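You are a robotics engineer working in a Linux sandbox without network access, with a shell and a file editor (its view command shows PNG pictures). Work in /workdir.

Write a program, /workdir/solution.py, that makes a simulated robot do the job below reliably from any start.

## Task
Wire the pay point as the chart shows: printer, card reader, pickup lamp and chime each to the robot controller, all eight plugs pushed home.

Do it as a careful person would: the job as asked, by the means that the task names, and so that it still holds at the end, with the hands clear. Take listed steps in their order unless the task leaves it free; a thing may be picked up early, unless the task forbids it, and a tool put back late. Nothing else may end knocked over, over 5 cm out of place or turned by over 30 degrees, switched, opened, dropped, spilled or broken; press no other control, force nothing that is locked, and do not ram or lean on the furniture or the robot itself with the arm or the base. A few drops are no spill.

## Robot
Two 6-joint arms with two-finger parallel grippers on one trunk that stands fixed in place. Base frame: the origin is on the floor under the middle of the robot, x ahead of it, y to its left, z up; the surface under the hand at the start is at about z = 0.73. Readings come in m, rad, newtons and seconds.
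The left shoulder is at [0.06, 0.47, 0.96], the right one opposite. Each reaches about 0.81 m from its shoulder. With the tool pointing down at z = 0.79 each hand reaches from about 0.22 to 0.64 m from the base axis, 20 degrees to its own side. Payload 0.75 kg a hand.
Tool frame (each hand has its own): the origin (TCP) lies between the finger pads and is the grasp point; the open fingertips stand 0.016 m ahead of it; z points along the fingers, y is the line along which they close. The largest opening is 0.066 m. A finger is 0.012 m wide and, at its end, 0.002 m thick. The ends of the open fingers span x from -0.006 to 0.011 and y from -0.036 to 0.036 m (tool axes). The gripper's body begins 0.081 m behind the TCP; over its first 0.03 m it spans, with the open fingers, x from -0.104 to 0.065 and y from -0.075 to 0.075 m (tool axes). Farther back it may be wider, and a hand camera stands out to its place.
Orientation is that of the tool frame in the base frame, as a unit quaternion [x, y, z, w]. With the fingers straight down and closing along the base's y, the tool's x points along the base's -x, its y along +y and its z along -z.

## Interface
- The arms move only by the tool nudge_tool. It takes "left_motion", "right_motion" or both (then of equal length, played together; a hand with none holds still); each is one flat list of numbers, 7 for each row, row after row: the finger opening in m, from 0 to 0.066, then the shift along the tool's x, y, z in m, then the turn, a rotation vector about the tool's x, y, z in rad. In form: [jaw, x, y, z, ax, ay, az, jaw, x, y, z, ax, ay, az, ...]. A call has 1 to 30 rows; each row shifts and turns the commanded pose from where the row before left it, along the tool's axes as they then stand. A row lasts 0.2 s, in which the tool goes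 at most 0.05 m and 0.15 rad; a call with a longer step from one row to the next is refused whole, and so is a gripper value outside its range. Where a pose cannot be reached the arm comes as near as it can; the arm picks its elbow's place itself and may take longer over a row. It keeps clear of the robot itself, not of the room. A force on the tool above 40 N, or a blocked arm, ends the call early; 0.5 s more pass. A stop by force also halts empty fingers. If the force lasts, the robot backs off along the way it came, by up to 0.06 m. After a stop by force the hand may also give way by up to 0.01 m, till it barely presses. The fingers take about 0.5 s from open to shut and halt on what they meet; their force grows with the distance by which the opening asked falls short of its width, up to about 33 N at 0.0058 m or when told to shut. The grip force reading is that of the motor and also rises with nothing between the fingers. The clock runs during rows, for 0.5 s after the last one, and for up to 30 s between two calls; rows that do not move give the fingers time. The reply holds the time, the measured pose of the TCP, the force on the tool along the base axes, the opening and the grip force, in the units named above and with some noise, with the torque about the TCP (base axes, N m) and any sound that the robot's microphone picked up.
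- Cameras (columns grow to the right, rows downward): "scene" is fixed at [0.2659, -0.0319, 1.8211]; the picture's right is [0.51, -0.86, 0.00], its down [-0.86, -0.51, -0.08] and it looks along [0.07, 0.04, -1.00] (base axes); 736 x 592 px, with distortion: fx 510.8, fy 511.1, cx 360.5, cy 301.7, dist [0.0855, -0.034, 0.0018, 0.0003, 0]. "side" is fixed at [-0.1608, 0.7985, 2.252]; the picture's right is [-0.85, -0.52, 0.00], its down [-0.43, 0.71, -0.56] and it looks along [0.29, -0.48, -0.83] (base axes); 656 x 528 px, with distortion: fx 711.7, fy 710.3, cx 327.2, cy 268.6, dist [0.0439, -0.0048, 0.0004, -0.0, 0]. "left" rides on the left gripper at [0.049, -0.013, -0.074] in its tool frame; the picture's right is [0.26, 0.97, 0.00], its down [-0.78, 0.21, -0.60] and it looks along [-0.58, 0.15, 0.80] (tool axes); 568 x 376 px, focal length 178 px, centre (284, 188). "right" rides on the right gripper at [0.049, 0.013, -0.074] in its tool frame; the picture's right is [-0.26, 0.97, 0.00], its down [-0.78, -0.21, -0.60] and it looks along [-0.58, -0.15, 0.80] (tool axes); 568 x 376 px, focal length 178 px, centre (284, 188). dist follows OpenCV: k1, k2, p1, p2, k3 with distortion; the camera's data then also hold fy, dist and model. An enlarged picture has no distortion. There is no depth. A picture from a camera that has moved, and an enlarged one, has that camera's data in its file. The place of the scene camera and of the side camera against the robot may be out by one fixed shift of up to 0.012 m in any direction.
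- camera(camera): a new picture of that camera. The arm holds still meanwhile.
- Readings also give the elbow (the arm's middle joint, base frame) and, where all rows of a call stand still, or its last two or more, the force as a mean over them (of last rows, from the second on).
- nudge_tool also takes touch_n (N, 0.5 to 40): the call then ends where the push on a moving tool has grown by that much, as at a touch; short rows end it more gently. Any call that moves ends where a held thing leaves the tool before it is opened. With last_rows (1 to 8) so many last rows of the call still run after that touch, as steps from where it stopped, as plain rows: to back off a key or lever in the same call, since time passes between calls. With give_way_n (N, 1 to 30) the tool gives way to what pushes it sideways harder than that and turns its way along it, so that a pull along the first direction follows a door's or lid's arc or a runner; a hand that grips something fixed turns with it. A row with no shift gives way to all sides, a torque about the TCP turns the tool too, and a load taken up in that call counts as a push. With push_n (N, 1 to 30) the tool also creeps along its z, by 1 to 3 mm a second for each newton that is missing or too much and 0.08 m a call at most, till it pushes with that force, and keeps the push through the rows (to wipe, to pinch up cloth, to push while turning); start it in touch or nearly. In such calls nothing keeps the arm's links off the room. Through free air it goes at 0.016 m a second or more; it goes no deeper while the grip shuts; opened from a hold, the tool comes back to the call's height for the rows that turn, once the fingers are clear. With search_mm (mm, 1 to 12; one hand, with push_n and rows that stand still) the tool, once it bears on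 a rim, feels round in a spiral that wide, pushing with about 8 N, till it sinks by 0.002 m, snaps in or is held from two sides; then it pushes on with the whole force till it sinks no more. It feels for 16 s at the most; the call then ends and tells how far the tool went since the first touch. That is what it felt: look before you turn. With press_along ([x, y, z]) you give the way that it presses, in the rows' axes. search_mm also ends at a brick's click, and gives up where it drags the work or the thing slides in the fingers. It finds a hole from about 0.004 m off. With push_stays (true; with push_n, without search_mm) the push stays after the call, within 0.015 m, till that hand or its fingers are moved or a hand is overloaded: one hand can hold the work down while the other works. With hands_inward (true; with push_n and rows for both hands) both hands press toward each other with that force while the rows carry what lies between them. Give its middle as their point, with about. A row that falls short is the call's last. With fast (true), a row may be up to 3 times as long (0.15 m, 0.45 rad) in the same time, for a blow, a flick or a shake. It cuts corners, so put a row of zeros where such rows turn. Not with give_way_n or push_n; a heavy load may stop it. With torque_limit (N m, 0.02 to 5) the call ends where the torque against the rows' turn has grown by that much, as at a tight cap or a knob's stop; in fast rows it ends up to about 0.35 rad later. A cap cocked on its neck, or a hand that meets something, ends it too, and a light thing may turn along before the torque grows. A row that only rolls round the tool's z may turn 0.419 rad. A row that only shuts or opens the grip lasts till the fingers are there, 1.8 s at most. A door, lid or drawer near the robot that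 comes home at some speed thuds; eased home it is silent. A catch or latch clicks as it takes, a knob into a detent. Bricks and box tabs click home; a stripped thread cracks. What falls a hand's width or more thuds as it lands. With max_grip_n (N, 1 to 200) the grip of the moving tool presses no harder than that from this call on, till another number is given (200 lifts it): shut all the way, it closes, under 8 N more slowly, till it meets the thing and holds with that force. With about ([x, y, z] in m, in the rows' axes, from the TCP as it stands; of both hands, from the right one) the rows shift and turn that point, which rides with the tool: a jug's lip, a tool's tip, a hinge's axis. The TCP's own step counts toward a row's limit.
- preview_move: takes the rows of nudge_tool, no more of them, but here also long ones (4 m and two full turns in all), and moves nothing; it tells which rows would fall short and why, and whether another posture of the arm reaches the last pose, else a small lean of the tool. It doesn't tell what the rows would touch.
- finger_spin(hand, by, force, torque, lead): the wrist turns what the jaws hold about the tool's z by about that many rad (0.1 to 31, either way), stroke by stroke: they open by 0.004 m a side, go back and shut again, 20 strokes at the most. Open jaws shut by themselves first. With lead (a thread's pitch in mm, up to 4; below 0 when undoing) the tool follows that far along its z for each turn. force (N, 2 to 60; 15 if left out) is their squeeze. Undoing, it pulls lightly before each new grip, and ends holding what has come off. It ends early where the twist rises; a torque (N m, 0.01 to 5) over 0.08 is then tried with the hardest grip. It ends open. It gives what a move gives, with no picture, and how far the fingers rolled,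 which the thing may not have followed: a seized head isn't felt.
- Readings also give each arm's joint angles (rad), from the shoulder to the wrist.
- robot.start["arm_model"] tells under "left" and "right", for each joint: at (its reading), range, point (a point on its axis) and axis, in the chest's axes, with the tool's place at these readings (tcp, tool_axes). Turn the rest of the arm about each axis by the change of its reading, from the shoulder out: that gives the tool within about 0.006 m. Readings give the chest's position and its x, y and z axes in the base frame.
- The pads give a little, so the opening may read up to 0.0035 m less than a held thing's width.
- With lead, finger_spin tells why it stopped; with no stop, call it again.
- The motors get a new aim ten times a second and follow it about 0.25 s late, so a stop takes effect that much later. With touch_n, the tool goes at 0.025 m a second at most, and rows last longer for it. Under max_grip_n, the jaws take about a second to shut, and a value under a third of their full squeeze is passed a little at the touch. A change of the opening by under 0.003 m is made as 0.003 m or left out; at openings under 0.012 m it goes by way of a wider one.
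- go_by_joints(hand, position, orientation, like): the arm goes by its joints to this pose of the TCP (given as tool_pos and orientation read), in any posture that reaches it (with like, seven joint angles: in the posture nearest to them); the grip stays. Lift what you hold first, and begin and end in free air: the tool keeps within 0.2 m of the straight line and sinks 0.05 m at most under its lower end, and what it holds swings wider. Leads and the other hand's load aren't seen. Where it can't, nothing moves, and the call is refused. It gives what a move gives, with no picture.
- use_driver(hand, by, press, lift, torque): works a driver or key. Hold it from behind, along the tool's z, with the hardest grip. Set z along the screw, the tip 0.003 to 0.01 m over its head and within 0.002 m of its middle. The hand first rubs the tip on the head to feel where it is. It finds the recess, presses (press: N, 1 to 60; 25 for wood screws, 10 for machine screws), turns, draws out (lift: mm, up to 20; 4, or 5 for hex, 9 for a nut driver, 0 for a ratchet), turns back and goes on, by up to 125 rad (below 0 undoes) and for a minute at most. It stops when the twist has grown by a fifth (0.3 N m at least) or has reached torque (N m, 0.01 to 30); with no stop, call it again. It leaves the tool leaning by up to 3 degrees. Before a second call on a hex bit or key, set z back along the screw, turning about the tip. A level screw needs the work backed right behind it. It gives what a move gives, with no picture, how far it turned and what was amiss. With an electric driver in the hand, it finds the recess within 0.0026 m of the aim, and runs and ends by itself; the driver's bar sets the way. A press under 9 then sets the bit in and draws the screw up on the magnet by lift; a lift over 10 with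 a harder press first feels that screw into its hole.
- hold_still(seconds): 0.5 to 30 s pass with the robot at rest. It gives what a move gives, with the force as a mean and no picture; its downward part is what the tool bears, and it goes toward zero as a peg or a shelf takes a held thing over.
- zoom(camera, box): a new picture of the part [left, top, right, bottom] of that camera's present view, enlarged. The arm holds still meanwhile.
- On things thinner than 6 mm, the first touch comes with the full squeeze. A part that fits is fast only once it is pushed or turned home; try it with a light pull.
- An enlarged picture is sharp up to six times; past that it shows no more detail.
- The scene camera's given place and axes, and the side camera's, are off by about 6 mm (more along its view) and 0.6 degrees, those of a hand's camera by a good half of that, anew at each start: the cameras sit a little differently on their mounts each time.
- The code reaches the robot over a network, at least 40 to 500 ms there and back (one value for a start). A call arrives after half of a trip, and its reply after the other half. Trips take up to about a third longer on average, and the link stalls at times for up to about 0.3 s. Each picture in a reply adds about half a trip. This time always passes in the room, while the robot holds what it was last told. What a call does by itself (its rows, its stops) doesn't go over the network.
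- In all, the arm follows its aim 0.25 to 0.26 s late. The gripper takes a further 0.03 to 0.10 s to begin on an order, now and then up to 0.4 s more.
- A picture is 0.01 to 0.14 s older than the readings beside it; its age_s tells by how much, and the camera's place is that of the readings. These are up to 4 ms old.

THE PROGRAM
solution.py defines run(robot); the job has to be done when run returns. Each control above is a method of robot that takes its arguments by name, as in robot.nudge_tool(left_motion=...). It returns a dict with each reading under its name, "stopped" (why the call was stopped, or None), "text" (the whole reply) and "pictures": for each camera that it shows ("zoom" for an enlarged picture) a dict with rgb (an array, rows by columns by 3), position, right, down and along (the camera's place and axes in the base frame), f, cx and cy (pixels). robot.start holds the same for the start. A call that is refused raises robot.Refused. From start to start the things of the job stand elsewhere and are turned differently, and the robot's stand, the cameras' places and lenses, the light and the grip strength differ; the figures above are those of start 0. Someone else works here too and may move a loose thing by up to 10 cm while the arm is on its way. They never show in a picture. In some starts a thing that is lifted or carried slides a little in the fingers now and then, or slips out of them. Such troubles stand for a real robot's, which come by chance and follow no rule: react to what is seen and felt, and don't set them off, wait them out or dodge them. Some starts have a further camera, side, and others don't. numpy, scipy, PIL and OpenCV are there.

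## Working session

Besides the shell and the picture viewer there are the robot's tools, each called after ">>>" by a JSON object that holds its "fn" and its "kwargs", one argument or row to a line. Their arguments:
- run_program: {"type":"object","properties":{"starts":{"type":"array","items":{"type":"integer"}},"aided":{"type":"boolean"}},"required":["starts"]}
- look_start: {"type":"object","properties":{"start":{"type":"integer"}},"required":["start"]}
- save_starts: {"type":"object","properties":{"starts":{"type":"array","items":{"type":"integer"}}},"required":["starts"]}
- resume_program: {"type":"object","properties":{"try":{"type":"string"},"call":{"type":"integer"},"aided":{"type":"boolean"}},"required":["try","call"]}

Start 0 reads:
time_s: 0.0
left_tool_pos: [0.2714, 0.1015, 1.0815]
left_orientation: [0.003, 1.0, 0.009, -0.005]
left_ft_force: [-0.1, 0.3, -0.4]
left_torque: [-0.01, 0.02, 0.03]
left_width: 0.066
left_grip_force: 0.1
left_joint angles: [1.049, 0.251, 0.0, 1.166, 0.0, 1.744, 1.044]
left_elbow: [0.1259, 0.3549, 1.2361]
right_tool_pos: [0.3912, -0.2787, 1.0694]
right_orientation: [-0.002, 1.0, -0.005, -0.009]
right_ft_force: [0.6, -1.1, -0.1]
right_torque: [0.0, 0.05, -0.01]
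right_width: 0.066
right_grip_force: 0.1
right_joint angles: [0.524, 0.093, 0.0, 1.426, 0.0, 1.644, 0.52]
right_elbow: [0.1349, -0.4261, 1.253]
chest position: [-0.0, -0.0002, 0.9601]
chest axes: [[1.0, 0.0, 0.0], [0.0, 1.0, 0.0], [0.0, 0.0, 1.0]]
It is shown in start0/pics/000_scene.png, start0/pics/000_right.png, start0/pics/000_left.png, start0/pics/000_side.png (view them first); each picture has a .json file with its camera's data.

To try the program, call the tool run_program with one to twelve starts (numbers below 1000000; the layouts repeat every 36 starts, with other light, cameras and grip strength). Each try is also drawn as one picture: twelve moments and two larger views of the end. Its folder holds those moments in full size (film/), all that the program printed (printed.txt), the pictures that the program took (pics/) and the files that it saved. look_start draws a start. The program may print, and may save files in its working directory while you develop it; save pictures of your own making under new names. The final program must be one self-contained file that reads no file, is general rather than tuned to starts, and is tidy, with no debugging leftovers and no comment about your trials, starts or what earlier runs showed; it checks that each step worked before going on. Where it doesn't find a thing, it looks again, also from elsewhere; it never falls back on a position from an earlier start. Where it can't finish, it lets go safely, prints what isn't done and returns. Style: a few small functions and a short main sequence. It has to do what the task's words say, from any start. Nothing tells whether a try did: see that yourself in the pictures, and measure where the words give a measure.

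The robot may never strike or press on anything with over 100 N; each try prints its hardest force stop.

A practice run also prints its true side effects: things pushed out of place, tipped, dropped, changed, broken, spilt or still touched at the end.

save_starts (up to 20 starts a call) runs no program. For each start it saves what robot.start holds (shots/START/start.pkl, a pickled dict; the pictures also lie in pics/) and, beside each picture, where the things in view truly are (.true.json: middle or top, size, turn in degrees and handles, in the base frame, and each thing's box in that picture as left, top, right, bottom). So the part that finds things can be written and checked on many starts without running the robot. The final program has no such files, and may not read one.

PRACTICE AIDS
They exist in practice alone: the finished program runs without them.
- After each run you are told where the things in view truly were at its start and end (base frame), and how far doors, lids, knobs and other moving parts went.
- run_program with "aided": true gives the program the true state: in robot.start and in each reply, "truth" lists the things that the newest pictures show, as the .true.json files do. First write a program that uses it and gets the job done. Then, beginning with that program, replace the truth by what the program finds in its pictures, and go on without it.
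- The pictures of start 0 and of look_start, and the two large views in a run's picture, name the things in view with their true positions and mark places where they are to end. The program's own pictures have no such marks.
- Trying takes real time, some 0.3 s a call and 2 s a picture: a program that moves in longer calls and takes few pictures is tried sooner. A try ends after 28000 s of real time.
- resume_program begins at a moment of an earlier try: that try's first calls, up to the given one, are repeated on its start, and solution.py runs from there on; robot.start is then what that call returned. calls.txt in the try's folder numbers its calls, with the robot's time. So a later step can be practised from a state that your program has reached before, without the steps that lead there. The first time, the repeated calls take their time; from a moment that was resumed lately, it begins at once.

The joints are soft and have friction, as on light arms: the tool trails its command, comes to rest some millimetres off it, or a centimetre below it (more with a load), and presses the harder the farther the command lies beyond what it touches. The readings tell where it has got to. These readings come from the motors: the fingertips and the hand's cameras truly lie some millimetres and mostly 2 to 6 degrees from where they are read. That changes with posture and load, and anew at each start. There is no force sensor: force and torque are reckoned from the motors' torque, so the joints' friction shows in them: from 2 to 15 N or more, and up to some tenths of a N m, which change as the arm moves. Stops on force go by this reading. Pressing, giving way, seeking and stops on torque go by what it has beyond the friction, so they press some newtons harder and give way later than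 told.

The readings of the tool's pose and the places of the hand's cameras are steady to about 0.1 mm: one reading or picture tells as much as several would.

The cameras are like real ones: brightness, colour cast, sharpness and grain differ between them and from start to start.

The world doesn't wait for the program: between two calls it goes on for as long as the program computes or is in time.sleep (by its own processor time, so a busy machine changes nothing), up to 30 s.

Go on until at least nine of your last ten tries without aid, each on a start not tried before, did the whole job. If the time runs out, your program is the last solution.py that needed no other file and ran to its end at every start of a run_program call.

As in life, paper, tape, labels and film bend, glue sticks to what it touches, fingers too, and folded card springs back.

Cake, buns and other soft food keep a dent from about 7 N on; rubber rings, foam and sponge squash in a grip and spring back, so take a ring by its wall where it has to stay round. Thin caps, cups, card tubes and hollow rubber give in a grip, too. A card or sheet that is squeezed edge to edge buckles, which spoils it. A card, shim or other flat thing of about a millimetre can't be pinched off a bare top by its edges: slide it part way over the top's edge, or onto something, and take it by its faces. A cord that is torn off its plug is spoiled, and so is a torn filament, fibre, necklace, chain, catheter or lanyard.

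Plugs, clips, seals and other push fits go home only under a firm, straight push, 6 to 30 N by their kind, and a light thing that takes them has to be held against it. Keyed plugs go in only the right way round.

```bash
cd /workdir; ls -laR . | head -50; cat start0/pics/*.json; nproc; free -g; python3 -c "import sys,numpy,scipy,cv2,PIL;print(sys.version,numpy.__version__,scipy.__version__,cv2.__version__,PIL.__version__)"
```

```text
.:
total 16
drwxr-xr-x  4 agent agent 4096 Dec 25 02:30 .
drwxr-xr-x 22 root  root  4096 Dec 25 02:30 ..
drwxr-xr-x  2 agent agent 4096 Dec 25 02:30 pics
drwxr-xr-x  3 agent agent 4096 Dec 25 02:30 start0

./pics:
total 8
drwxr-xr-x 2 agent agent 4096 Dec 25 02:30 .
drwxr-xr-x 4 agent agent 4096 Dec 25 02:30 ..

./start0:
total 12
drwxr-xr-x 3 agent agent 4096 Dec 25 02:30 .
drwxr-xr-x 4 agent agent 4096 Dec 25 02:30 ..
drwxr-xr-x 2 agent agent 4096 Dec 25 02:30 pics

./start0/pics:
total 1696
drwxr-xr-x 2 agent agent   4096 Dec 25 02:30 .
drwxr-xr-x 3 agent agent   4096 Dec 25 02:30 ..
-rw-r--r-- 1 agent agent    193 Jan  1  1970 000_left.json
-rw-r--r-- 1 agent agent 307749 Jan  1  1970 000_left.png
-rw-r--r-- 1 agent agent    199 Jan  1  1970 000_right.json
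-rw-r--r-- 1 agent agent 296211 Jan  1  1970 000_right.png
-rw-r--r-- 1 agent agent    275 Jan  1  1970 000_scene.json
-rw-r--r-- 1 agent agent 598085 Jan  1  1970 000_scene.png
-rw-r--r-- 1 agent agent    273 Jan  1  1970 000_side.json
-rw-r--r-- 1 agent agent 498724 Jan  1  1970 000_side.png
{"position": [0.2231, 0.088, 1.1552], "right": [-0.25, 0.968, 0.0198], "down": [0.7832, 0.1901, 0.592], "along": [0.5693, 0.1636, -0.8057], "f": 177.6, "cx": 284.0, "cy": 188.0, "age_s": 0.026}{"position": [0.3452, -0.2641, 1.1438], "right": [0.2542, 0.967, -0.014], "down": [0.7864, -0.1982, 0.5851], "along": [0.5631, -0.1598, -0.8109], "f": 177.6, "cx": 284.0, "cy": 188.0, "age_s": 0.031}{"position": [0.2659, -0.0319, 1.8211], "right": [0.5135, -0.8581, 0.0], "down": [-0.8552, -0.5117, -0.0819], "along": [0.0702, 0.042, -0.9966], "f": 510.8, "cx": 360.5, "cy": 301.7, "fy": 511.1, "dist": [0.0855, -0.034, 0.0018, 0.0003, 0], "model": "radial", "age_s": 0.099}{"position": [-0.1608, 0.7985, 2.252], "right": [-0.8547, -0.5191, 0.0], "down": [-0.4289, 0.7062, -0.5634], "along": [0.2924, -0.4815, -0.8262], "f": 711.7, "cx": 327.2, "cy": 268.6, "fy": 710.3, "dist": [0.0439, -0.0048, 0.0004, -0.0, 0], "model": "radial", "age_s": 0.1}2
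               total        used        free      shared  buff/cache   available
Mem:               3           0           3           0           0           3
Swap:              0           0           0
3.13.15 (main, Aug  5 2026, 12:25:43) [GCC 15.3.0] 2.3.5 1.16.1 4.12.0 12.3.0
```

View /workdir/start0/pics/000_scene.png

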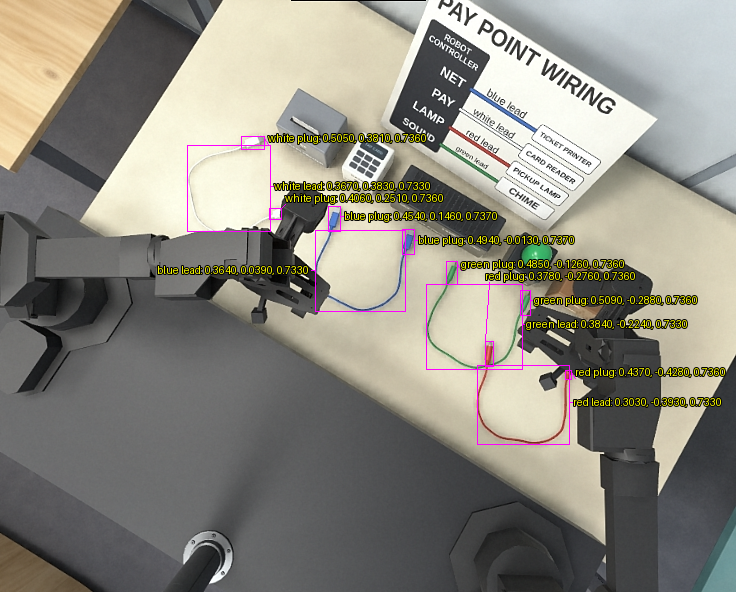

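View /workdir/start0/pics/000_side.png

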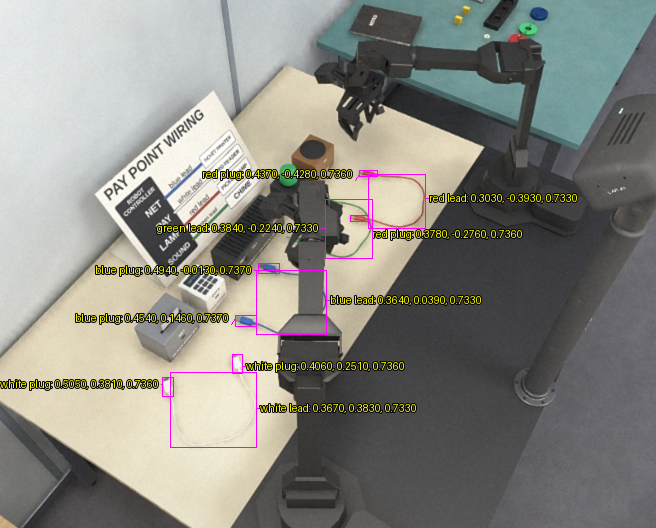

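View /workdir/start0/pics/000_left.png

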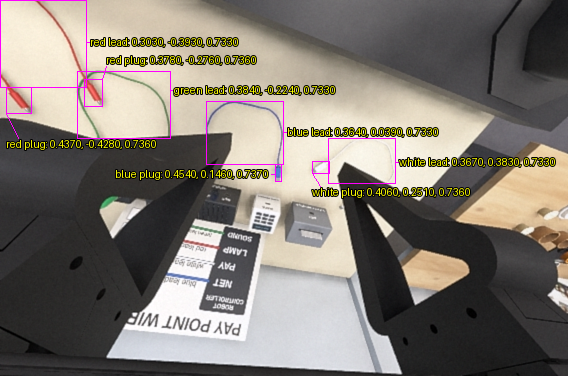

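View /workdir/start0/pics/000_right.png

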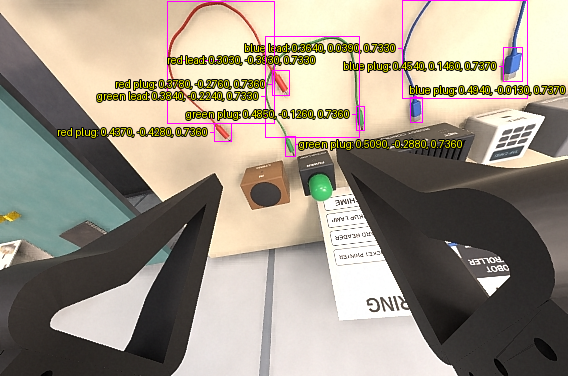

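>>> {"fn": "save_starts", "kwargs": {
  "starts": [0,1,2,3,4,5,6,7,8,9,10,11,12,13,14,15,16,17,18,19]
}}

```text
shots/0: start.pkl, pics/000_scene.true.json, pics/000_right.true.json, pics/000_left.true.json, pics/000_side.true.json
shots/1: start.pkl, pics/000_scene.true.json, pics/000_right.true.json, pics/000_left.true.json, pics/000_side.true.json
shots/2: start.pkl, pics/000_scene.true.json, pics/000_right.true.json, pics/000_left.true.json, pics/000_side.true.json
shots/3: start.pkl, pics/000_scene.true.json, pics/000_right.true.json, pics/000_left.true.json, pics/000_side.true.json
shots/4: start.pkl, pics/000_scene.true.json, pics/000_right.true.json, pics/000_left.true.json, pics/000_side.true.json
shots/5: start.pkl, pics/000_scene.true.json, pics/000_right.true.json, pics/000_left.true.json, pics/000_side.true.json
shots/6: start.pkl, pics/000_scene.true.json, pics/000_right.true.json, pics/000_left.true.json, pics/000_side.true.json
shots/7: start.pkl, pics/000_scene.true.json, pics/000_right.true.json, pics/000_left.true.json, pics/000_side.true.json
shots/8: start.pkl, pics/000_scene.true.json, pics/000_right.true.json, pics/000_left.true.json, pics/000_side.true.json
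shots/9: start.pkl, pics/000_scene.true.json, pics/000_right.true.json, pics/000_left.true.json, pics/000_side.true.json
shots/10: start.pkl, pics/000_scene.true.json, pics/000_right.true.json, pics/000_left.true.json, pics/000_side.true.json
shots/11: start.pkl, pics/000_scene.true.json, pics/000_right.true.json, pics/000_left.true.json, pics/000_side.true.json
shots/12: start.pkl, pics/000_scene.true.json, pics/000_right.true.json, pics/000_left.true.json, pics/000_side.true.json
shots/13: start.pkl, pics/000_scene.true.json, pics/000_right.true.json, pics/000_left.true.json, pics/000_side.true.json
shots/14: start.pkl, pics/000_scene.true.json, pics/000_right.true.json, pics/000_left.true.json, pics/000_side.true.json
shots/15: start.pkl, pics/000_scene.true.json, pics/000_right.true.json, pics/000_left.true.json, pics/000_side.true.json
shots/16: start.pkl, pics/000_scene.true.json, pics/000_right.true.json, pics/000_left.true.json, pics/000_side.true.json
shots/17: start.pkl, pics/000_scene.true.json, pics/000_right.true.json, pics/000_left.true.json, pics/000_side.true.json
shots/18: start.pkl, pics/000_scene.true.json, pics/000_right.true.json, pics/000_left.true.json, pics/000_side.true.json
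shots/19: start.pkl, pics/000_scene.true.json, pics/000_right.true.json, pics/000_left.true.json, pics/000_side.true.json
```

>>> {"fn": "save_starts", "kwargs": {
  "starts": [20,21,22,23,24,25,26,27,28,29,30,31,32,33,34,35]
}}

```text
shots/20: start.pkl, pics/000_scene.true.json, pics/000_right.true.json, pics/000_left.true.json, pics/000_side.true.json
shots/21: start.pkl, pics/000_scene.true.json, pics/000_right.true.json, pics/000_left.true.json, pics/000_side.true.json
shots/22: start.pkl, pics/000_scene.true.json, pics/000_right.true.json, pics/000_left.true.json, pics/000_side.true.json
shots/23: start.pkl, pics/000_scene.true.json, pics/000_right.true.json, pics/000_left.true.json, pics/000_side.true.json
shots/24: start.pkl, pics/000_scene.true.json, pics/000_right.true.json, pics/000_left.true.json, pics/000_side.true.json
shots/25: start.pkl, pics/000_scene.true.json, pics/000_right.true.json, pics/000_left.true.json, pics/000_side.true.json
shots/26: start.pkl, pics/000_scene.true.json, pics/000_right.true.json, pics/000_left.true.json, pics/000_side.true.json
shots/27: start.pkl, pics/000_scene.true.json, pics/000_right.true.json, pics/000_left.true.json, pics/000_side.true.json
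shots/28: start.pkl, pics/000_scene.true.json, pics/000_right.true.json, pics/000_left.true.json, pics/000_side.true.json
shots/29: start.pkl, pics/000_scene.true.json, pics/000_right.true.json, pics/000_left.true.json, pics/000_side.true.json
shots/30: start.pkl, pics/000_scene.true.json, pics/000_right.true.json, pics/000_left.true.json, pics/000_side.true.json
shots/31: start.pkl, pics/000_scene.true.json, pics/000_right.true.json, pics/000_left.true.json, pics/000_side.true.json
shots/32: start.pkl, pics/000_scene.true.json, pics/000_right.true.json, pics/000_left.true.json, pics/000_side.true.json
shots/33: start.pkl, pics/000_scene.true.json, pics/000_right.true.json, pics/000_left.true.json, pics/000_side.true.json
shots/34: start.pkl, pics/000_scene.true.json, pics/000_right.true.json, pics/000_left.true.json, pics/000_side.true.json
shots/35: start.pkl, pics/000_scene.true.json, pics/000_right.true.json, pics/000_left.true.json, pics/000_side.true.json
```

```bash
cd /workdir; ls shots/0 shots/0/pics; cat shots/0/pics/000_scene.true.json; echo; python3 -c "
import pickle
d=pickle.load(open('shots/0/start.pkl','rb'))
for k,v in d.items():
    if k=='pictures':
        for c,p in v.items(): print(c,{a:(b if a!='rgb' else b.shape) for a,b in p.items()})
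    else: print(k,repr(v))
"
```

```text
shots/0:
pics
start.pkl

shots/0/pics:
000_left.json
000_left.png
000_left.true.json
000_right.json
000_right.png
000_right.true.json
000_scene.json
000_scene.png
000_scene.true.json
000_side.json
000_side.png
000_side.true.json
{"time_s": 0.0, "things": [{"name": "blue lead", "centre": [0.364, 0.039, 0.733], "corners": [[0.313, 0.099, 0.732], [0.353, -0.037, 0.732], [0.47, -0.019, 0.737], [0.43, 0.14, 0.737]], "top_z": 0.737, "box": [315, 230, 405, 311]}, {"name": "blue plug", "centre": [0.494, -0.013, 0.737], "size": [0.015, 0.014, 0.053], "yaw": -76.0, "tilt": 90, "foot_top_z": [0.73, 0.744], "box": [402, 229, 414, 254]}, {"name": "blue plug", "centre": [0.454, 0.146, 0.737], "size": [0.015, 0.014, 0.053], "yaw": -76.0, "tilt": 90, "foot_top_z": [0.73, 0.744], "box": [328, 206, 340, 231]}, {"name": "white lead", "centre": [0.367, 0.383, 0.733], "corners": [[0.301, 0.345, 0.732], [0.388, 0.264, 0.736], [0.487, 0.395, 0.736], [0.38, 0.46, 0.732]], "top_z": 0.736, "box": [187, 145, 270, 231]}, {"name": "white plug", "centre": [0.406, 0.251, 0.736], "size": [0.017, 0.012, 0.049], "yaw": -127.0, "tilt": 90, "foot_top_z": [0.73, 0.742], "box": [269, 208, 281, 219]}, {"name": "white plug", "centre": [0.505, 0.381, 0.736], "size": [0.017, 0.012, 0.049], "yaw": -127.0, "tilt": 90, "foot_top_z": [0.73, 0.742], "box": [241, 136, 264, 149]}, {"name": "red lead", "centre": [0.303, -0.393, 0.733], "corners": [[0.246, -0.34, 0.732], [0.301, -0.473, 0.732], [0.416, -0.437, 0.736], [0.356, -0.284, 0.736]], "top_z": 0.736, "box": [477, 365, 569, 444]}, {"name": "red plug", "centre": [0.378, -0.276, 0.736], "size": [0.013, 0.013, 0.05], "yaw": -69.0, "tilt": 90, "foot_top_z": [0.73, 0.743], "box": [485, 341, 493, 366]}, {"name": "red plug", "centre":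 [0.437, -0.428, 0.736], "size": [0.013, 0.013, 0.05], "yaw": -69.0, "tilt": 90, "foot_top_z": [0.73, 0.743], "box": [565, 370, 571, 379]}, {"name": "green lead", "centre": [0.384, -0.224, 0.733], "corners": [[0.341, -0.156, 0.732], [0.365, -0.298, 0.732], [0.484, -0.292, 0.736], [0.46, -0.129, 0.736]], "top_z": 0.736, "box": [426, 284, 522, 369]}, {"name": "green plug", "centre": [0.485, -0.126, 0.736], "size": [0.012, 0.012, 0.054], "yaw": -82.0, "tilt": 90, "foot_top_z": [0.73, 0.742], "box": [446, 261, 457, 284]}, {"name": "green plug", "centre": [0.509, -0.288, 0.736], "size": [0.012, 0.012, 0.054], "yaw": -82.0, "tilt": 90, "foot_top_z": [0.73, 0.742], "box": [520, 290, 530, 315]}]}
stopped None
text 'time_s: 0.0\nleft_tool_pos: [0.2714, 0.1015, 1.0815]\nleft_orientation: [0.003, 1.0, 0.009, -0.005]\nleft_ft_force: [-0.1, 0.3, -0.4]\nleft_torque: [-0.01, 0.02, 0.03]\nleft_width: 0.066\nleft_grip_force: 0.1\nleft_joint angles: [1.049, 0.251, 0.0, 1.166, 0.0, 1.744, 1.044]\nleft_elbow: [0.1259, 0.3549, 1.2361]\nright_tool_pos: [0.3912, -0.2787, 1.0694]\nright_orientation: [-0.002, 1.0, -0.005, -0.009]\nright_ft_force: [0.6, -1.1, -0.1]\nright_torque: [0.0, 0.05, -0.01]\nright_width: 0.066\nright_grip_force: 0.1\nright_joint angles: [0.524, 0.093, 0.0, 1.426, 0.0, 1.644, 0.52]\nright_elbow: [0.1349, -0.4261, 1.253]\nchest position: [-0.0, -0.0002, 0.9601]\nchest axes: [[1.0, 0.0, 0.0], [0.0, 1.0, 0.0], [0.0, 0.0, 1.0]]'
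time_s 0.0
left_tool_pos [0.2714, 0.1015, 1.0815]
left_orientation [0.003, 1.0, 0.009, -0.005]
left_ft_force [-0.1, 0.3, -0.4]
left_torque [-0.01, 0.02, 0.03]
left_width 0.066
left_grip_force 0.1
left_joint angles [1.049, 0.251, 0.0, 1.166, 0.0, 1.744, 1.044]
left_elbow [0.1259, 0.3549, 1.2361]
right_tool_pos [0.3912, -0.2787, 1.0694]
right_orientation [-0.002, 1.0, -0.005, -0.009]
right_ft_force [0.6, -1.1, -0.1]
right_torque [0.0, 0.05, -0.01]
right_width 0.066
right_grip_force 0.1
right_joint angles [0.524, 0.093, 0.0, 1.426, 0.0, 1.644, 0.52]
right_elbow [0.1349, -0.4261, 1.253]
chest position [-0.0, -0.0002, 0.9601]
chest axes [[1.0, 0.0, 0.0], [0.0, 1.0, 0.0], [0.0, 0.0, 1.0]]
scene {'position': array([ 0.2659, -0.0319,  1.8211]), 'right': array([ 0.5135, -0.8581,  0.    ]), 'down': array([-0.8552, -0.5117, -0.0819]), 'along': array([ 0.0702,  0.042 , -0.9966]), 'f': 510.8, 'cx': 360.5, 'cy': 301.7, 'fy': 511.1, 'dist': array([ 0.0855, -0.034 ,  0.0018,  0.0003,  0.    ]), 'model': 'radial', 'age_s': 0.099, 'rgb': (592, 736, 3)}
right {'position': array([ 0.3452, -0.2641,  1.1438]), 'right': array([ 0.2542,  0.967 , -0.014 ]), 'down': array([ 0.7864, -0.1982,  0.5851]), 'along': array([ 0.5631, -0.1598, -0.8109]), 'f': 177.6, 'cx': 284.0, 'cy': 188.0, 'age_s': 0.031, 'rgb': (376, 568, 3)}
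left {'position': array([0.2231, 0.088 , 1.1552]), 'right': array([-0.25  ,  0.968 ,  0.0198]), 'down': array([0.7832, 0.1901, 0.592 ]), 'along': array([ 0.5693,  0.1636, -0.8057]), 'f': 177.6, 'cx': 284.0, 'cy': 188.0, 'age_s': 0.026, 'rgb': (376, 568, 3)}
side {'position': array([-0.1608,  0.7985,  2.252 ]), 'right': array([-0.8547, -0.5191,  0.    ]), 'down': array([-0.4289,  0.7062, -0.5634]), 'along': array([ 0.2924, -0.4815, -0.8262]), 'f': 711.7, 'cx': 327.2, 'cy': 268.6, 'fy': 710.3, 'dist': array([ 0.0439, -0.0048,  0.0004, -0.    ,  0.    ]), 'model': 'radial', 'age_s': 0.1, 'rgb': (528, 656, 3)}
arm_model {'left': {'at': [1.04982, 0.25185, 0.0, 1.16675, 0.0007, 1.74393, 1.04441], 'range': [[-3.05433, 3.05433], [-1.81514, 1.22173], [0.0, 0.0], [0.03491, 3.10669], [-3.05433, 3.05433], [-1.8326, 2.19911], [-3.05433, 3.05433]], 'point': [[0.06, 0.47, -0.048], [0.06, 0.47, 0.0], [0.06, 0.47, 0.0], [0.1259, 0.3551, 0.2757], [0.2243, 0.1837, 0.306], [0.2735, 0.098, 0.3212], [0.2724, 0.0998, 0.2165]], 'axis': [[0.0, 0.0, -1.0], [0.8673, 0.4978, 0.0], [0.0, 0.0, 0.0], [0.8673, 0.4978, 0.0], [-0.492, 0.8573, -0.1516], [0.8674, 0.4977, -0.0007], [0.011, -0.0177, 0.9998]], 'slides': [False, False, False, False, False, False, False], 'tcp': [0.2714, 0.1015, 0.1215], 'tool_axes': [[-0.9999, 0.0046, 0.0102], [0.0048, 0.9998, 0.0177], [-0.0102, 0.0177, -0.9998]]}, 'right': {'at': [0.5236, 0.09268, 0.0, 1.42524, 0.00052, 1.6441, 0.52011], 'range': [[-3.05433, 3.05433], [-1.81514, 1.22173], [0.0, 0.0], [0.03491, 3.10669], [-3.05433, 3.05433], [-1.8326, 2.19911], [-3.05433, 3.05433]], 'point': [[0.06, -0.47, -0.048], [0.06, -0.47, 0.0], [0.06, -0.47, 0.0], [0.1354, -0.4265, 0.2932], [0.3084, -0.3266, 0.3037], [0.3948, -0.2766, 0.309], [0.393, -0.2777, 0.2043]], 'axis': [[0.0, 0.0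, 1.0], [-0.5001, 0.866, 0.0], [0.0, 0.0, 0.0], [-0.5001, 0.866, 0.0], [0.8648, 0.4994, 0.0527], [-0.5001, 0.866, 0.0005], [-0.018, -0.0098, -0.9998]], 'slides': [False, False, False, False, False, False, False], 'tcp': [0.3913, -0.2786, 0.1093], 'tool_axes': [[-0.9998, -0.0027, 0.0172], [-0.0029, 0.9999, -0.0098], [-0.0172, -0.0098, -0.9998]]}}
```

```bash
cd /workdir; mkdir -p v; cat > mont.py <<'E'
import sys,pickle,cv2,numpy as np
def mont(ims,cols,sc=1.0):
    h=max(i.shape[0] for i in ims);w=max(i.shape[1] for i in ims)
    rows=(len(ims)+cols-1)//cols
    M=np.zeros((rows*h,cols*w,3),np.uint8)
    for k,i in enumerate(ims):
        M[k//cols*h:k//cols*h+i.shape[0],k%cols*w:k%cols*w+i.shape[1]]=i
    if sc!=1: M=cv2.resize(M,None,fx=sc,fy=sc,interpolation=cv2.INTER_AREA if sc<1 else cv2.INTER_CUBIC)
    return M
if __name__=='__main__':
    out=sys.argv[1];cols=int(sys.argv[2]);sc=float(sys.argv[3])
    ims=[]
    for f in sys.argv[4:]:
        i=cv2.imread(f);cv2.putText(i,f[-34:],(4,14),0,0.45,(0,0,255),1);ims.append(i)
    cv2.imwrite(out,mont(ims,cols,sc))
E
python3 mont.py v/a.png 3 0.9 $(for i in 0 1 2 3 4 5 6 7 8; do echo shots/$i/pics/000_scene.png; done)
python3 - <<'E'
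import pickle,json
for s in range(36):
    d=pickle.load(open(f'shots/{s}/start.pkl','rb'))
    p=d['pictures']
    print(s,p['scene']['position'],p['scene']['rgb'].shape,p['scene']['f'],p['scene']['along'],'side' in p and p['side']['position'],p['left']['f'],p['left']['rgb'].shape,d['left_tool_pos'],d['right_tool_pos'],d['chest position'],d['arm_model']['left']['point'][1])
E
```

```text
0 [ 0.2659 -0.0319  1.8211] (592, 736, 3) 510.8 [ 0.0702  0.042  -0.9966] [-0.1608  0.7985  2.252 ] 177.6 (376, 568, 3) [0.2714, 0.1015, 1.0815] [0.3912, -0.2787, 1.0694] [-0.0, -0.0002, 0.9601] [0.06, 0.47, 0.0]
1 [0.0904 0.0852 1.7848] (592, 736, 3) 562.7 [ 0.2425 -0.1652 -0.956 ] [-0.0287 -1.1447  2.0581] 177.6 (376, 568, 3) [0.3372, 0.1042, 1.021] [0.4053, -0.233, 1.0048] [-0.0, 0.0, 0.9599] [0.06, 0.47, 0.0]
2 [ 0.1278 -0.2712  1.7991] (592, 736, 3) 626.8 [ 0.1902  0.1877 -0.9636] [0.2547 0.6799 1.3804] 177.6 (376, 568, 3) [0.3402, 0.0959, 1.0232] [0.3645, -0.2036, 1.016] [-0.0001, -0.0, 0.96] [0.06, 0.47, 0.0]
3 [ 0.2145 -0.1968  1.8403] (592, 736, 3) 572.1 [ 0.0798  0.101  -0.9917] [ 0.0827 -1.0072  1.7295] 177.6 (376, 568, 3) [0.3405, 0.0932, 0.9739] [0.3052, -0.1795, 1.0727] [-0.0001, 0.0002, 0.9599] [0.06, 0.47, 0.0]
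4 [-0.0106  0.2476  2.0609] (592, 736, 3) 794.6 [ 0.2459 -0.2318 -0.9412] [ 0.5446 -1.0817  2.1925] 177.6 (376, 568, 3) [0.3922, 0.1423, 0.9735] [0.3444, -0.2372, 1.0494] [0.0002, -0.0001, 0.96] [0.06, 0.47, 0.0]
5 [0.044  0.0116 1.7237] (592, 736, 3) 552.4 [ 0.2833 -0.1526 -0.9468] [ 0.0302 -0.8972  1.7335] 177.6 (376, 568, 3) [0.3342, 0.116, 1.0328] [0.3972, -0.2281, 1.021] [-0.0, 0.0001, 0.9601] [0.06, 0.47, 0.0]
6 [ 0.0538 -0.9187  1.0698] (592, 736, 3) 782.3 [ 0.4537  0.8586 -0.2385] [ 0.0639 -1.0141  1.7105] 177.6 (376, 568, 3) [0.2792, 0.0766, 1.0493] [0.2613, -0.1248, 1.0856] [0.0001, 0.0, 0.9601] [0.06, 0.47, 0.0]
7 [ 0.1764 -0.9308  1.0994] (592, 736, 3) 737.0 [ 0.282   0.9215 -0.267 ] [-0.3059 -1.0342  2.0845] 177.6 (376, 568, 3) [0.3425, 0.0856, 0.9935] [0.358, -0.2148, 1.0359] [0.0, 0.0001, 0.96] [0.06, 0.47, 0.0]
8 [ 0.2541 -0.8583  1.1752] (592, 736, 3) 676.0 [ 0.1473  0.918  -0.3683] [0.2403 0.573  1.5479] 177.6 (376, 568, 3) [0.2794, 0.0763, 1.0559] [0.3488, -0.2303, 1.0328] [0.0001, -0.0001, 0.9599] [0.06, 0.47, 0.0]
9 [0.0083 0.7826 1.3602] (592, 736, 3) 649.1 [ 0.3946 -0.7259 -0.5633] [-0.3085  1.3607  1.7178] 177.6 (376, 568, 3) [0.3151, 0.1621, 1.0388] [0.3423, -0.0831, 0.9735] [-0.0, 0.0, 0.9598] [0.06, 0.47, 0.0]
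10 [ 0.0795 -0.7702  1.23  ] (592, 736, 3) 762.0 [ 0.3941  0.7833 -0.4807] [-0.1518  1.3047  1.7485] 177.6 (376, 568, 3) [0.341, 0.0925, 0.9733] [0.4183, -0.2933, 1.0552] [0.0, 0.0, 0.9599] [0.06, 0.47, 0.0]
11 [0.1234 0.7114 1.3461] (592, 736, 3) 724.4 [ 0.304  -0.782  -0.5442] [ 0.0761 -0.6887  1.3462] 177.6 (376, 568, 3) [0.3657, 0.2022, 1.0206] [0.3193, -0.1514, 1.0139] [-0.0001, 0.0002, 0.9599] [0.06, 0.47, 0.0]
12 [ 0.111  -0.9151  1.3985] (592, 736, 3) 709.6 [ 0.2688  0.7157 -0.6446] [-0.1078 -1.5227  1.7795] 177.6 (376, 568, 3) [0.3512, 0.0342, 0.9728] [0.3817, -0.3549, 1.0686] [0.0001, -0.0001, 0.9599] [0.06, 0.47, 0.0]
13 [0.2053 0.0407 1.8274] (592, 736, 3) 582.7 [ 0.0947 -0.0769 -0.9925] [0.134  0.8312 1.8187] 177.6 (376, 568, 3) [0.3417, 0.086, 0.9732] [0.341, -0.2419, 1.1] [0.0, -0.0001, 0.96] [0.06, 0.47, 0.0]
14 [ 0.2348 -0.1271  1.7953] (592, 736, 3) 457.0 [ 0.0859  0.1321 -0.9875] [-0.0066  0.7225  1.856 ] 177.6 (376, 568, 3) [0.2839, 0.0531, 1.0445] [0.3114, -0.1677, 1.0548] [-0.0001, -0.0, 0.9599] [0.06, 0.47, 0.0]
15 [0.1582 0.7184 1.4119] (592, 736, 3) 661.1 [ 0.27   -0.7175 -0.6421] [-0.1273 -1.0129  2.1492] 177.6 (376, 568, 3) [0.317, 0.1572, 1.0406] [0.3381, -0.0996, 1.0149] [-0.0001, 0.0001, 0.9601] [0.06, 0.47, 0.0]
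16 [ 0.0458 -0.7489  1.3569] (592, 736, 3) 761.9 [ 0.4796  0.6984 -0.5312] [-0.2416 -1.3433  1.7123] 177.6 (376, 568, 3) [0.3334, 0.1189, 1.0216] [0.3162, -0.1577, 1.056] [-0.0, -0.0001, 0.9601] [0.06, 0.47, 0.0]
17 [ 0.1643 -0.7598  1.3619] (592, 736, 3) 701.9 [ 0.2671  0.7751 -0.5727] [-0.0329 -1.3768  1.7398] 177.6 (376, 568, 3) [0.2808, 0.0693, 1.057] [0.3119, -0.1668, 1.0966] [-0.0, -0.0001, 0.9599] [0.06, 0.47, 0.0]
18 [ 0.1551 -0.052   1.805 ] (592, 736, 3) 688.2 [ 0.2406 -0.0161 -0.9705] [ 0.1213 -1.1213  1.5384] 177.6 (376, 568, 3) [0.3291, 0.1308, 1.0414] [0.3563, -0.2179, 1.0123] [-0.0001, 0.0, 0.9599] [0.06, 0.47, 0.0]
19 [ 0.0974 -0.7339  1.3921] (592, 736, 3) 643.0 [ 0.3639  0.6996 -0.6149] [-0.1484 -1.3206  1.7893] 177.6 (376, 568, 3) [0.3453, 0.0735, 0.9738] [0.263, -0.1202, 1.0711] [0.0001, 0.0, 0.96] [0.06, 0.47, 0.0]
20 [0.2501 0.2449 1.7635] (592, 736, 3) 600.5 [ 0.0802 -0.2642 -0.9611] [-0.1565  0.7753  2.255 ] 177.6 (376, 568, 3) [0.2812, 0.0672, 1.0504] [0.3141, -0.1629, 1.0696] [-0.0, -0.0001, 0.96] [0.06, 0.47, 0.0]
21 [ 0.1608 -0.8528  1.1077] (592, 736, 3) 782.4 [ 0.2818  0.921  -0.2691] [0.1571 0.7498 1.3627] 177.6 (376, 568, 3) [0.3384, 0.1009, 0.9739] [0.3674, -0.1983, 1.0328] [0.0001, -0.0001, 0.9601] [0.06, 0.47, 0.0]
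22 [0.039  0.7139 1.3556] (592, 736, 3) 728.2 [ 0.3954 -0.7369 -0.5483] [ 0.1695 -0.6603  1.3553] 177.6 (376, 568, 3) [0.3153, 0.1608, 1.0494] [0.2734, -0.0934, 1.0559] [0.0, -0.0001, 0.9599] [0.06, 0.47, 0.0]
23 [ 0.1854 -0.349   1.7926] (592, 736, 3) 713.8 [ 0.1833  0.3069 -0.9339] [-0.1136 -1.1745  2.0783] 177.6 (376, 568, 3) [0.3425, 0.0876, 1.0279] [0.3476, -0.2313, 0.9963] [0.0, 0.0, 0.9599] [0.06, 0.47, 0.0]
24 [-0.1151  0.0649  2.0896] (592, 736, 3) 794.6 [ 0.3723 -0.0942 -0.9233] [ 0.1312 -0.7325  1.4076] 177.6 (376, 568, 3) [0.2807, 0.0696, 1.0638] [0.2959, -0.1945, 1.0942] [0.0, -0.0002, 0.9601] [0.06, 0.47, 0.0]
25 [ 0.1239 -0.6626  1.4949] (592, 736, 3) 591.5 [ 0.2459  0.6181 -0.7467] [0.1245 0.632  1.9093] 177.6 (376, 568, 3) [0.3333, 0.1155, 0.9748] [0.3107, -0.1692, 1.0798] [-0.0001, 0.0001, 0.96] [0.06, 0.47, 0.0]
26 [ 0.1419 -0.7224  1.1796] (592, 736, 3) 761.2 [ 0.3021  0.8835 -0.3581] [0.1512 0.8309 1.4286] 177.6 (376, 568, 3) [0.3087, 0.1734, 1.0501] [0.344, -0.0759, 1.0163] [0.0002, -0.0001, 0.96] [0.06, 0.47, 0.0]
27 [0.1069 0.8098 1.0608] (592, 736, 3) 794.6 [ 0.4268 -0.8773 -0.2193] [ 0.1241 -0.7216  1.3345] 177.6 (376, 568, 3) [0.2662, 0.1147, 1.0688] [0.2626, -0.1216, 1.0875] [0.0002, 0.0001, 0.9599] [0.06, 0.47, 0.0]
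28 [ 0.2204 -0.9004  1.0879] (592, 736, 3) 700.9 [ 0.1984  0.9392 -0.2801] [-0.1177 -0.7379  1.824 ] 177.6 (376, 568, 3) [0.3403, 0.095, 0.9737] [0.3704, -0.1925, 1.022] [-0.0001, -0.0, 0.9599] [0.06, 0.47, 0.0]
29 [0.2328 0.7279 1.3633] (592, 736, 3) 617.5 [ 0.1915 -0.7779 -0.5985] [ 0.2451 -0.811   1.3631] 177.6 (376, 568, 3) [0.3456, 0.0711, 0.9733] [0.3157, -0.1591, 1.0299] [-0.0, 0.0001, 0.9601] [0.06, 0.47, 0.0]
30 [0.0782 0.792  1.2402] (592, 736, 3) 682.0 [ 0.3097 -0.845  -0.436 ] [-0.1157 -0.7848  1.8517] 177.6 (376, 568, 3) [0.3455, 0.0747, 1.0343] [0.4066, -0.2403, 1.0167] [-0.0002, -0.0001, 0.9598] [0.06, 0.47, 0.0]
31 [0.1587 0.7263 1.3838] (592, 736, 3) 652.3 [ 0.2526 -0.7641 -0.5936] [ 0.3182 -0.7753  1.3834] 177.6 (376, 568, 3) [0.2817, 0.0649, 1.0427] [0.3466, -0.2325, 1.0558] [0.0001, -0.0001, 0.9601] [0.06, 0.47, 0.0]
32 [ 0.1857 -0.9307  1.1309] (592, 736, 3) 728.4 [ 0.2584  0.9137 -0.3137] [-0.3685 -1.0949  1.9931] 177.6 (376, 568, 3) [0.335, 0.1111, 0.9744] [0.3052, -0.1795, 1.0722] [0.0001, 0.0001, 0.96] [0.06, 0.47, 0.0]
33 [0.2003 0.893  1.2708] (592, 736, 3) 650.2 [ 0.1911 -0.8529 -0.4858] [ 0.0072 -0.7296  1.8796] 177.6 (376, 568, 3) [0.361, 0.2105, 1.039] [0.271, -0.0988, 1.0566] [0.0001, -0.0002, 0.9599] [0.06, 0.47, 0.0]
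34 [ 0.2316 -0.7505  1.4632] (592, 736, 3) 673.8 [ 0.1821  0.6894 -0.7011] [0.267  0.6738 1.4636] 177.6 (376, 568, 3) [0.3506, 0.0388, 0.9727] [0.3385, -0.2455, 1.0906] [-0.0, 0.0, 0.9601] [0.06, 0.47, 0.0]
35 [ 0.2329 -0.7166  1.2625] (592, 736, 3) 709.1 [ 0.1492  0.8701 -0.4698] [0.039  1.086  1.5923] 177.6 (376, 568, 3) [0.3625, 0.2084, 1.0554] [0.3458, -0.0656, 1.0269] [-0.0, -0.0001, 0.9601] [0.06, 0.47, 0.0]
```

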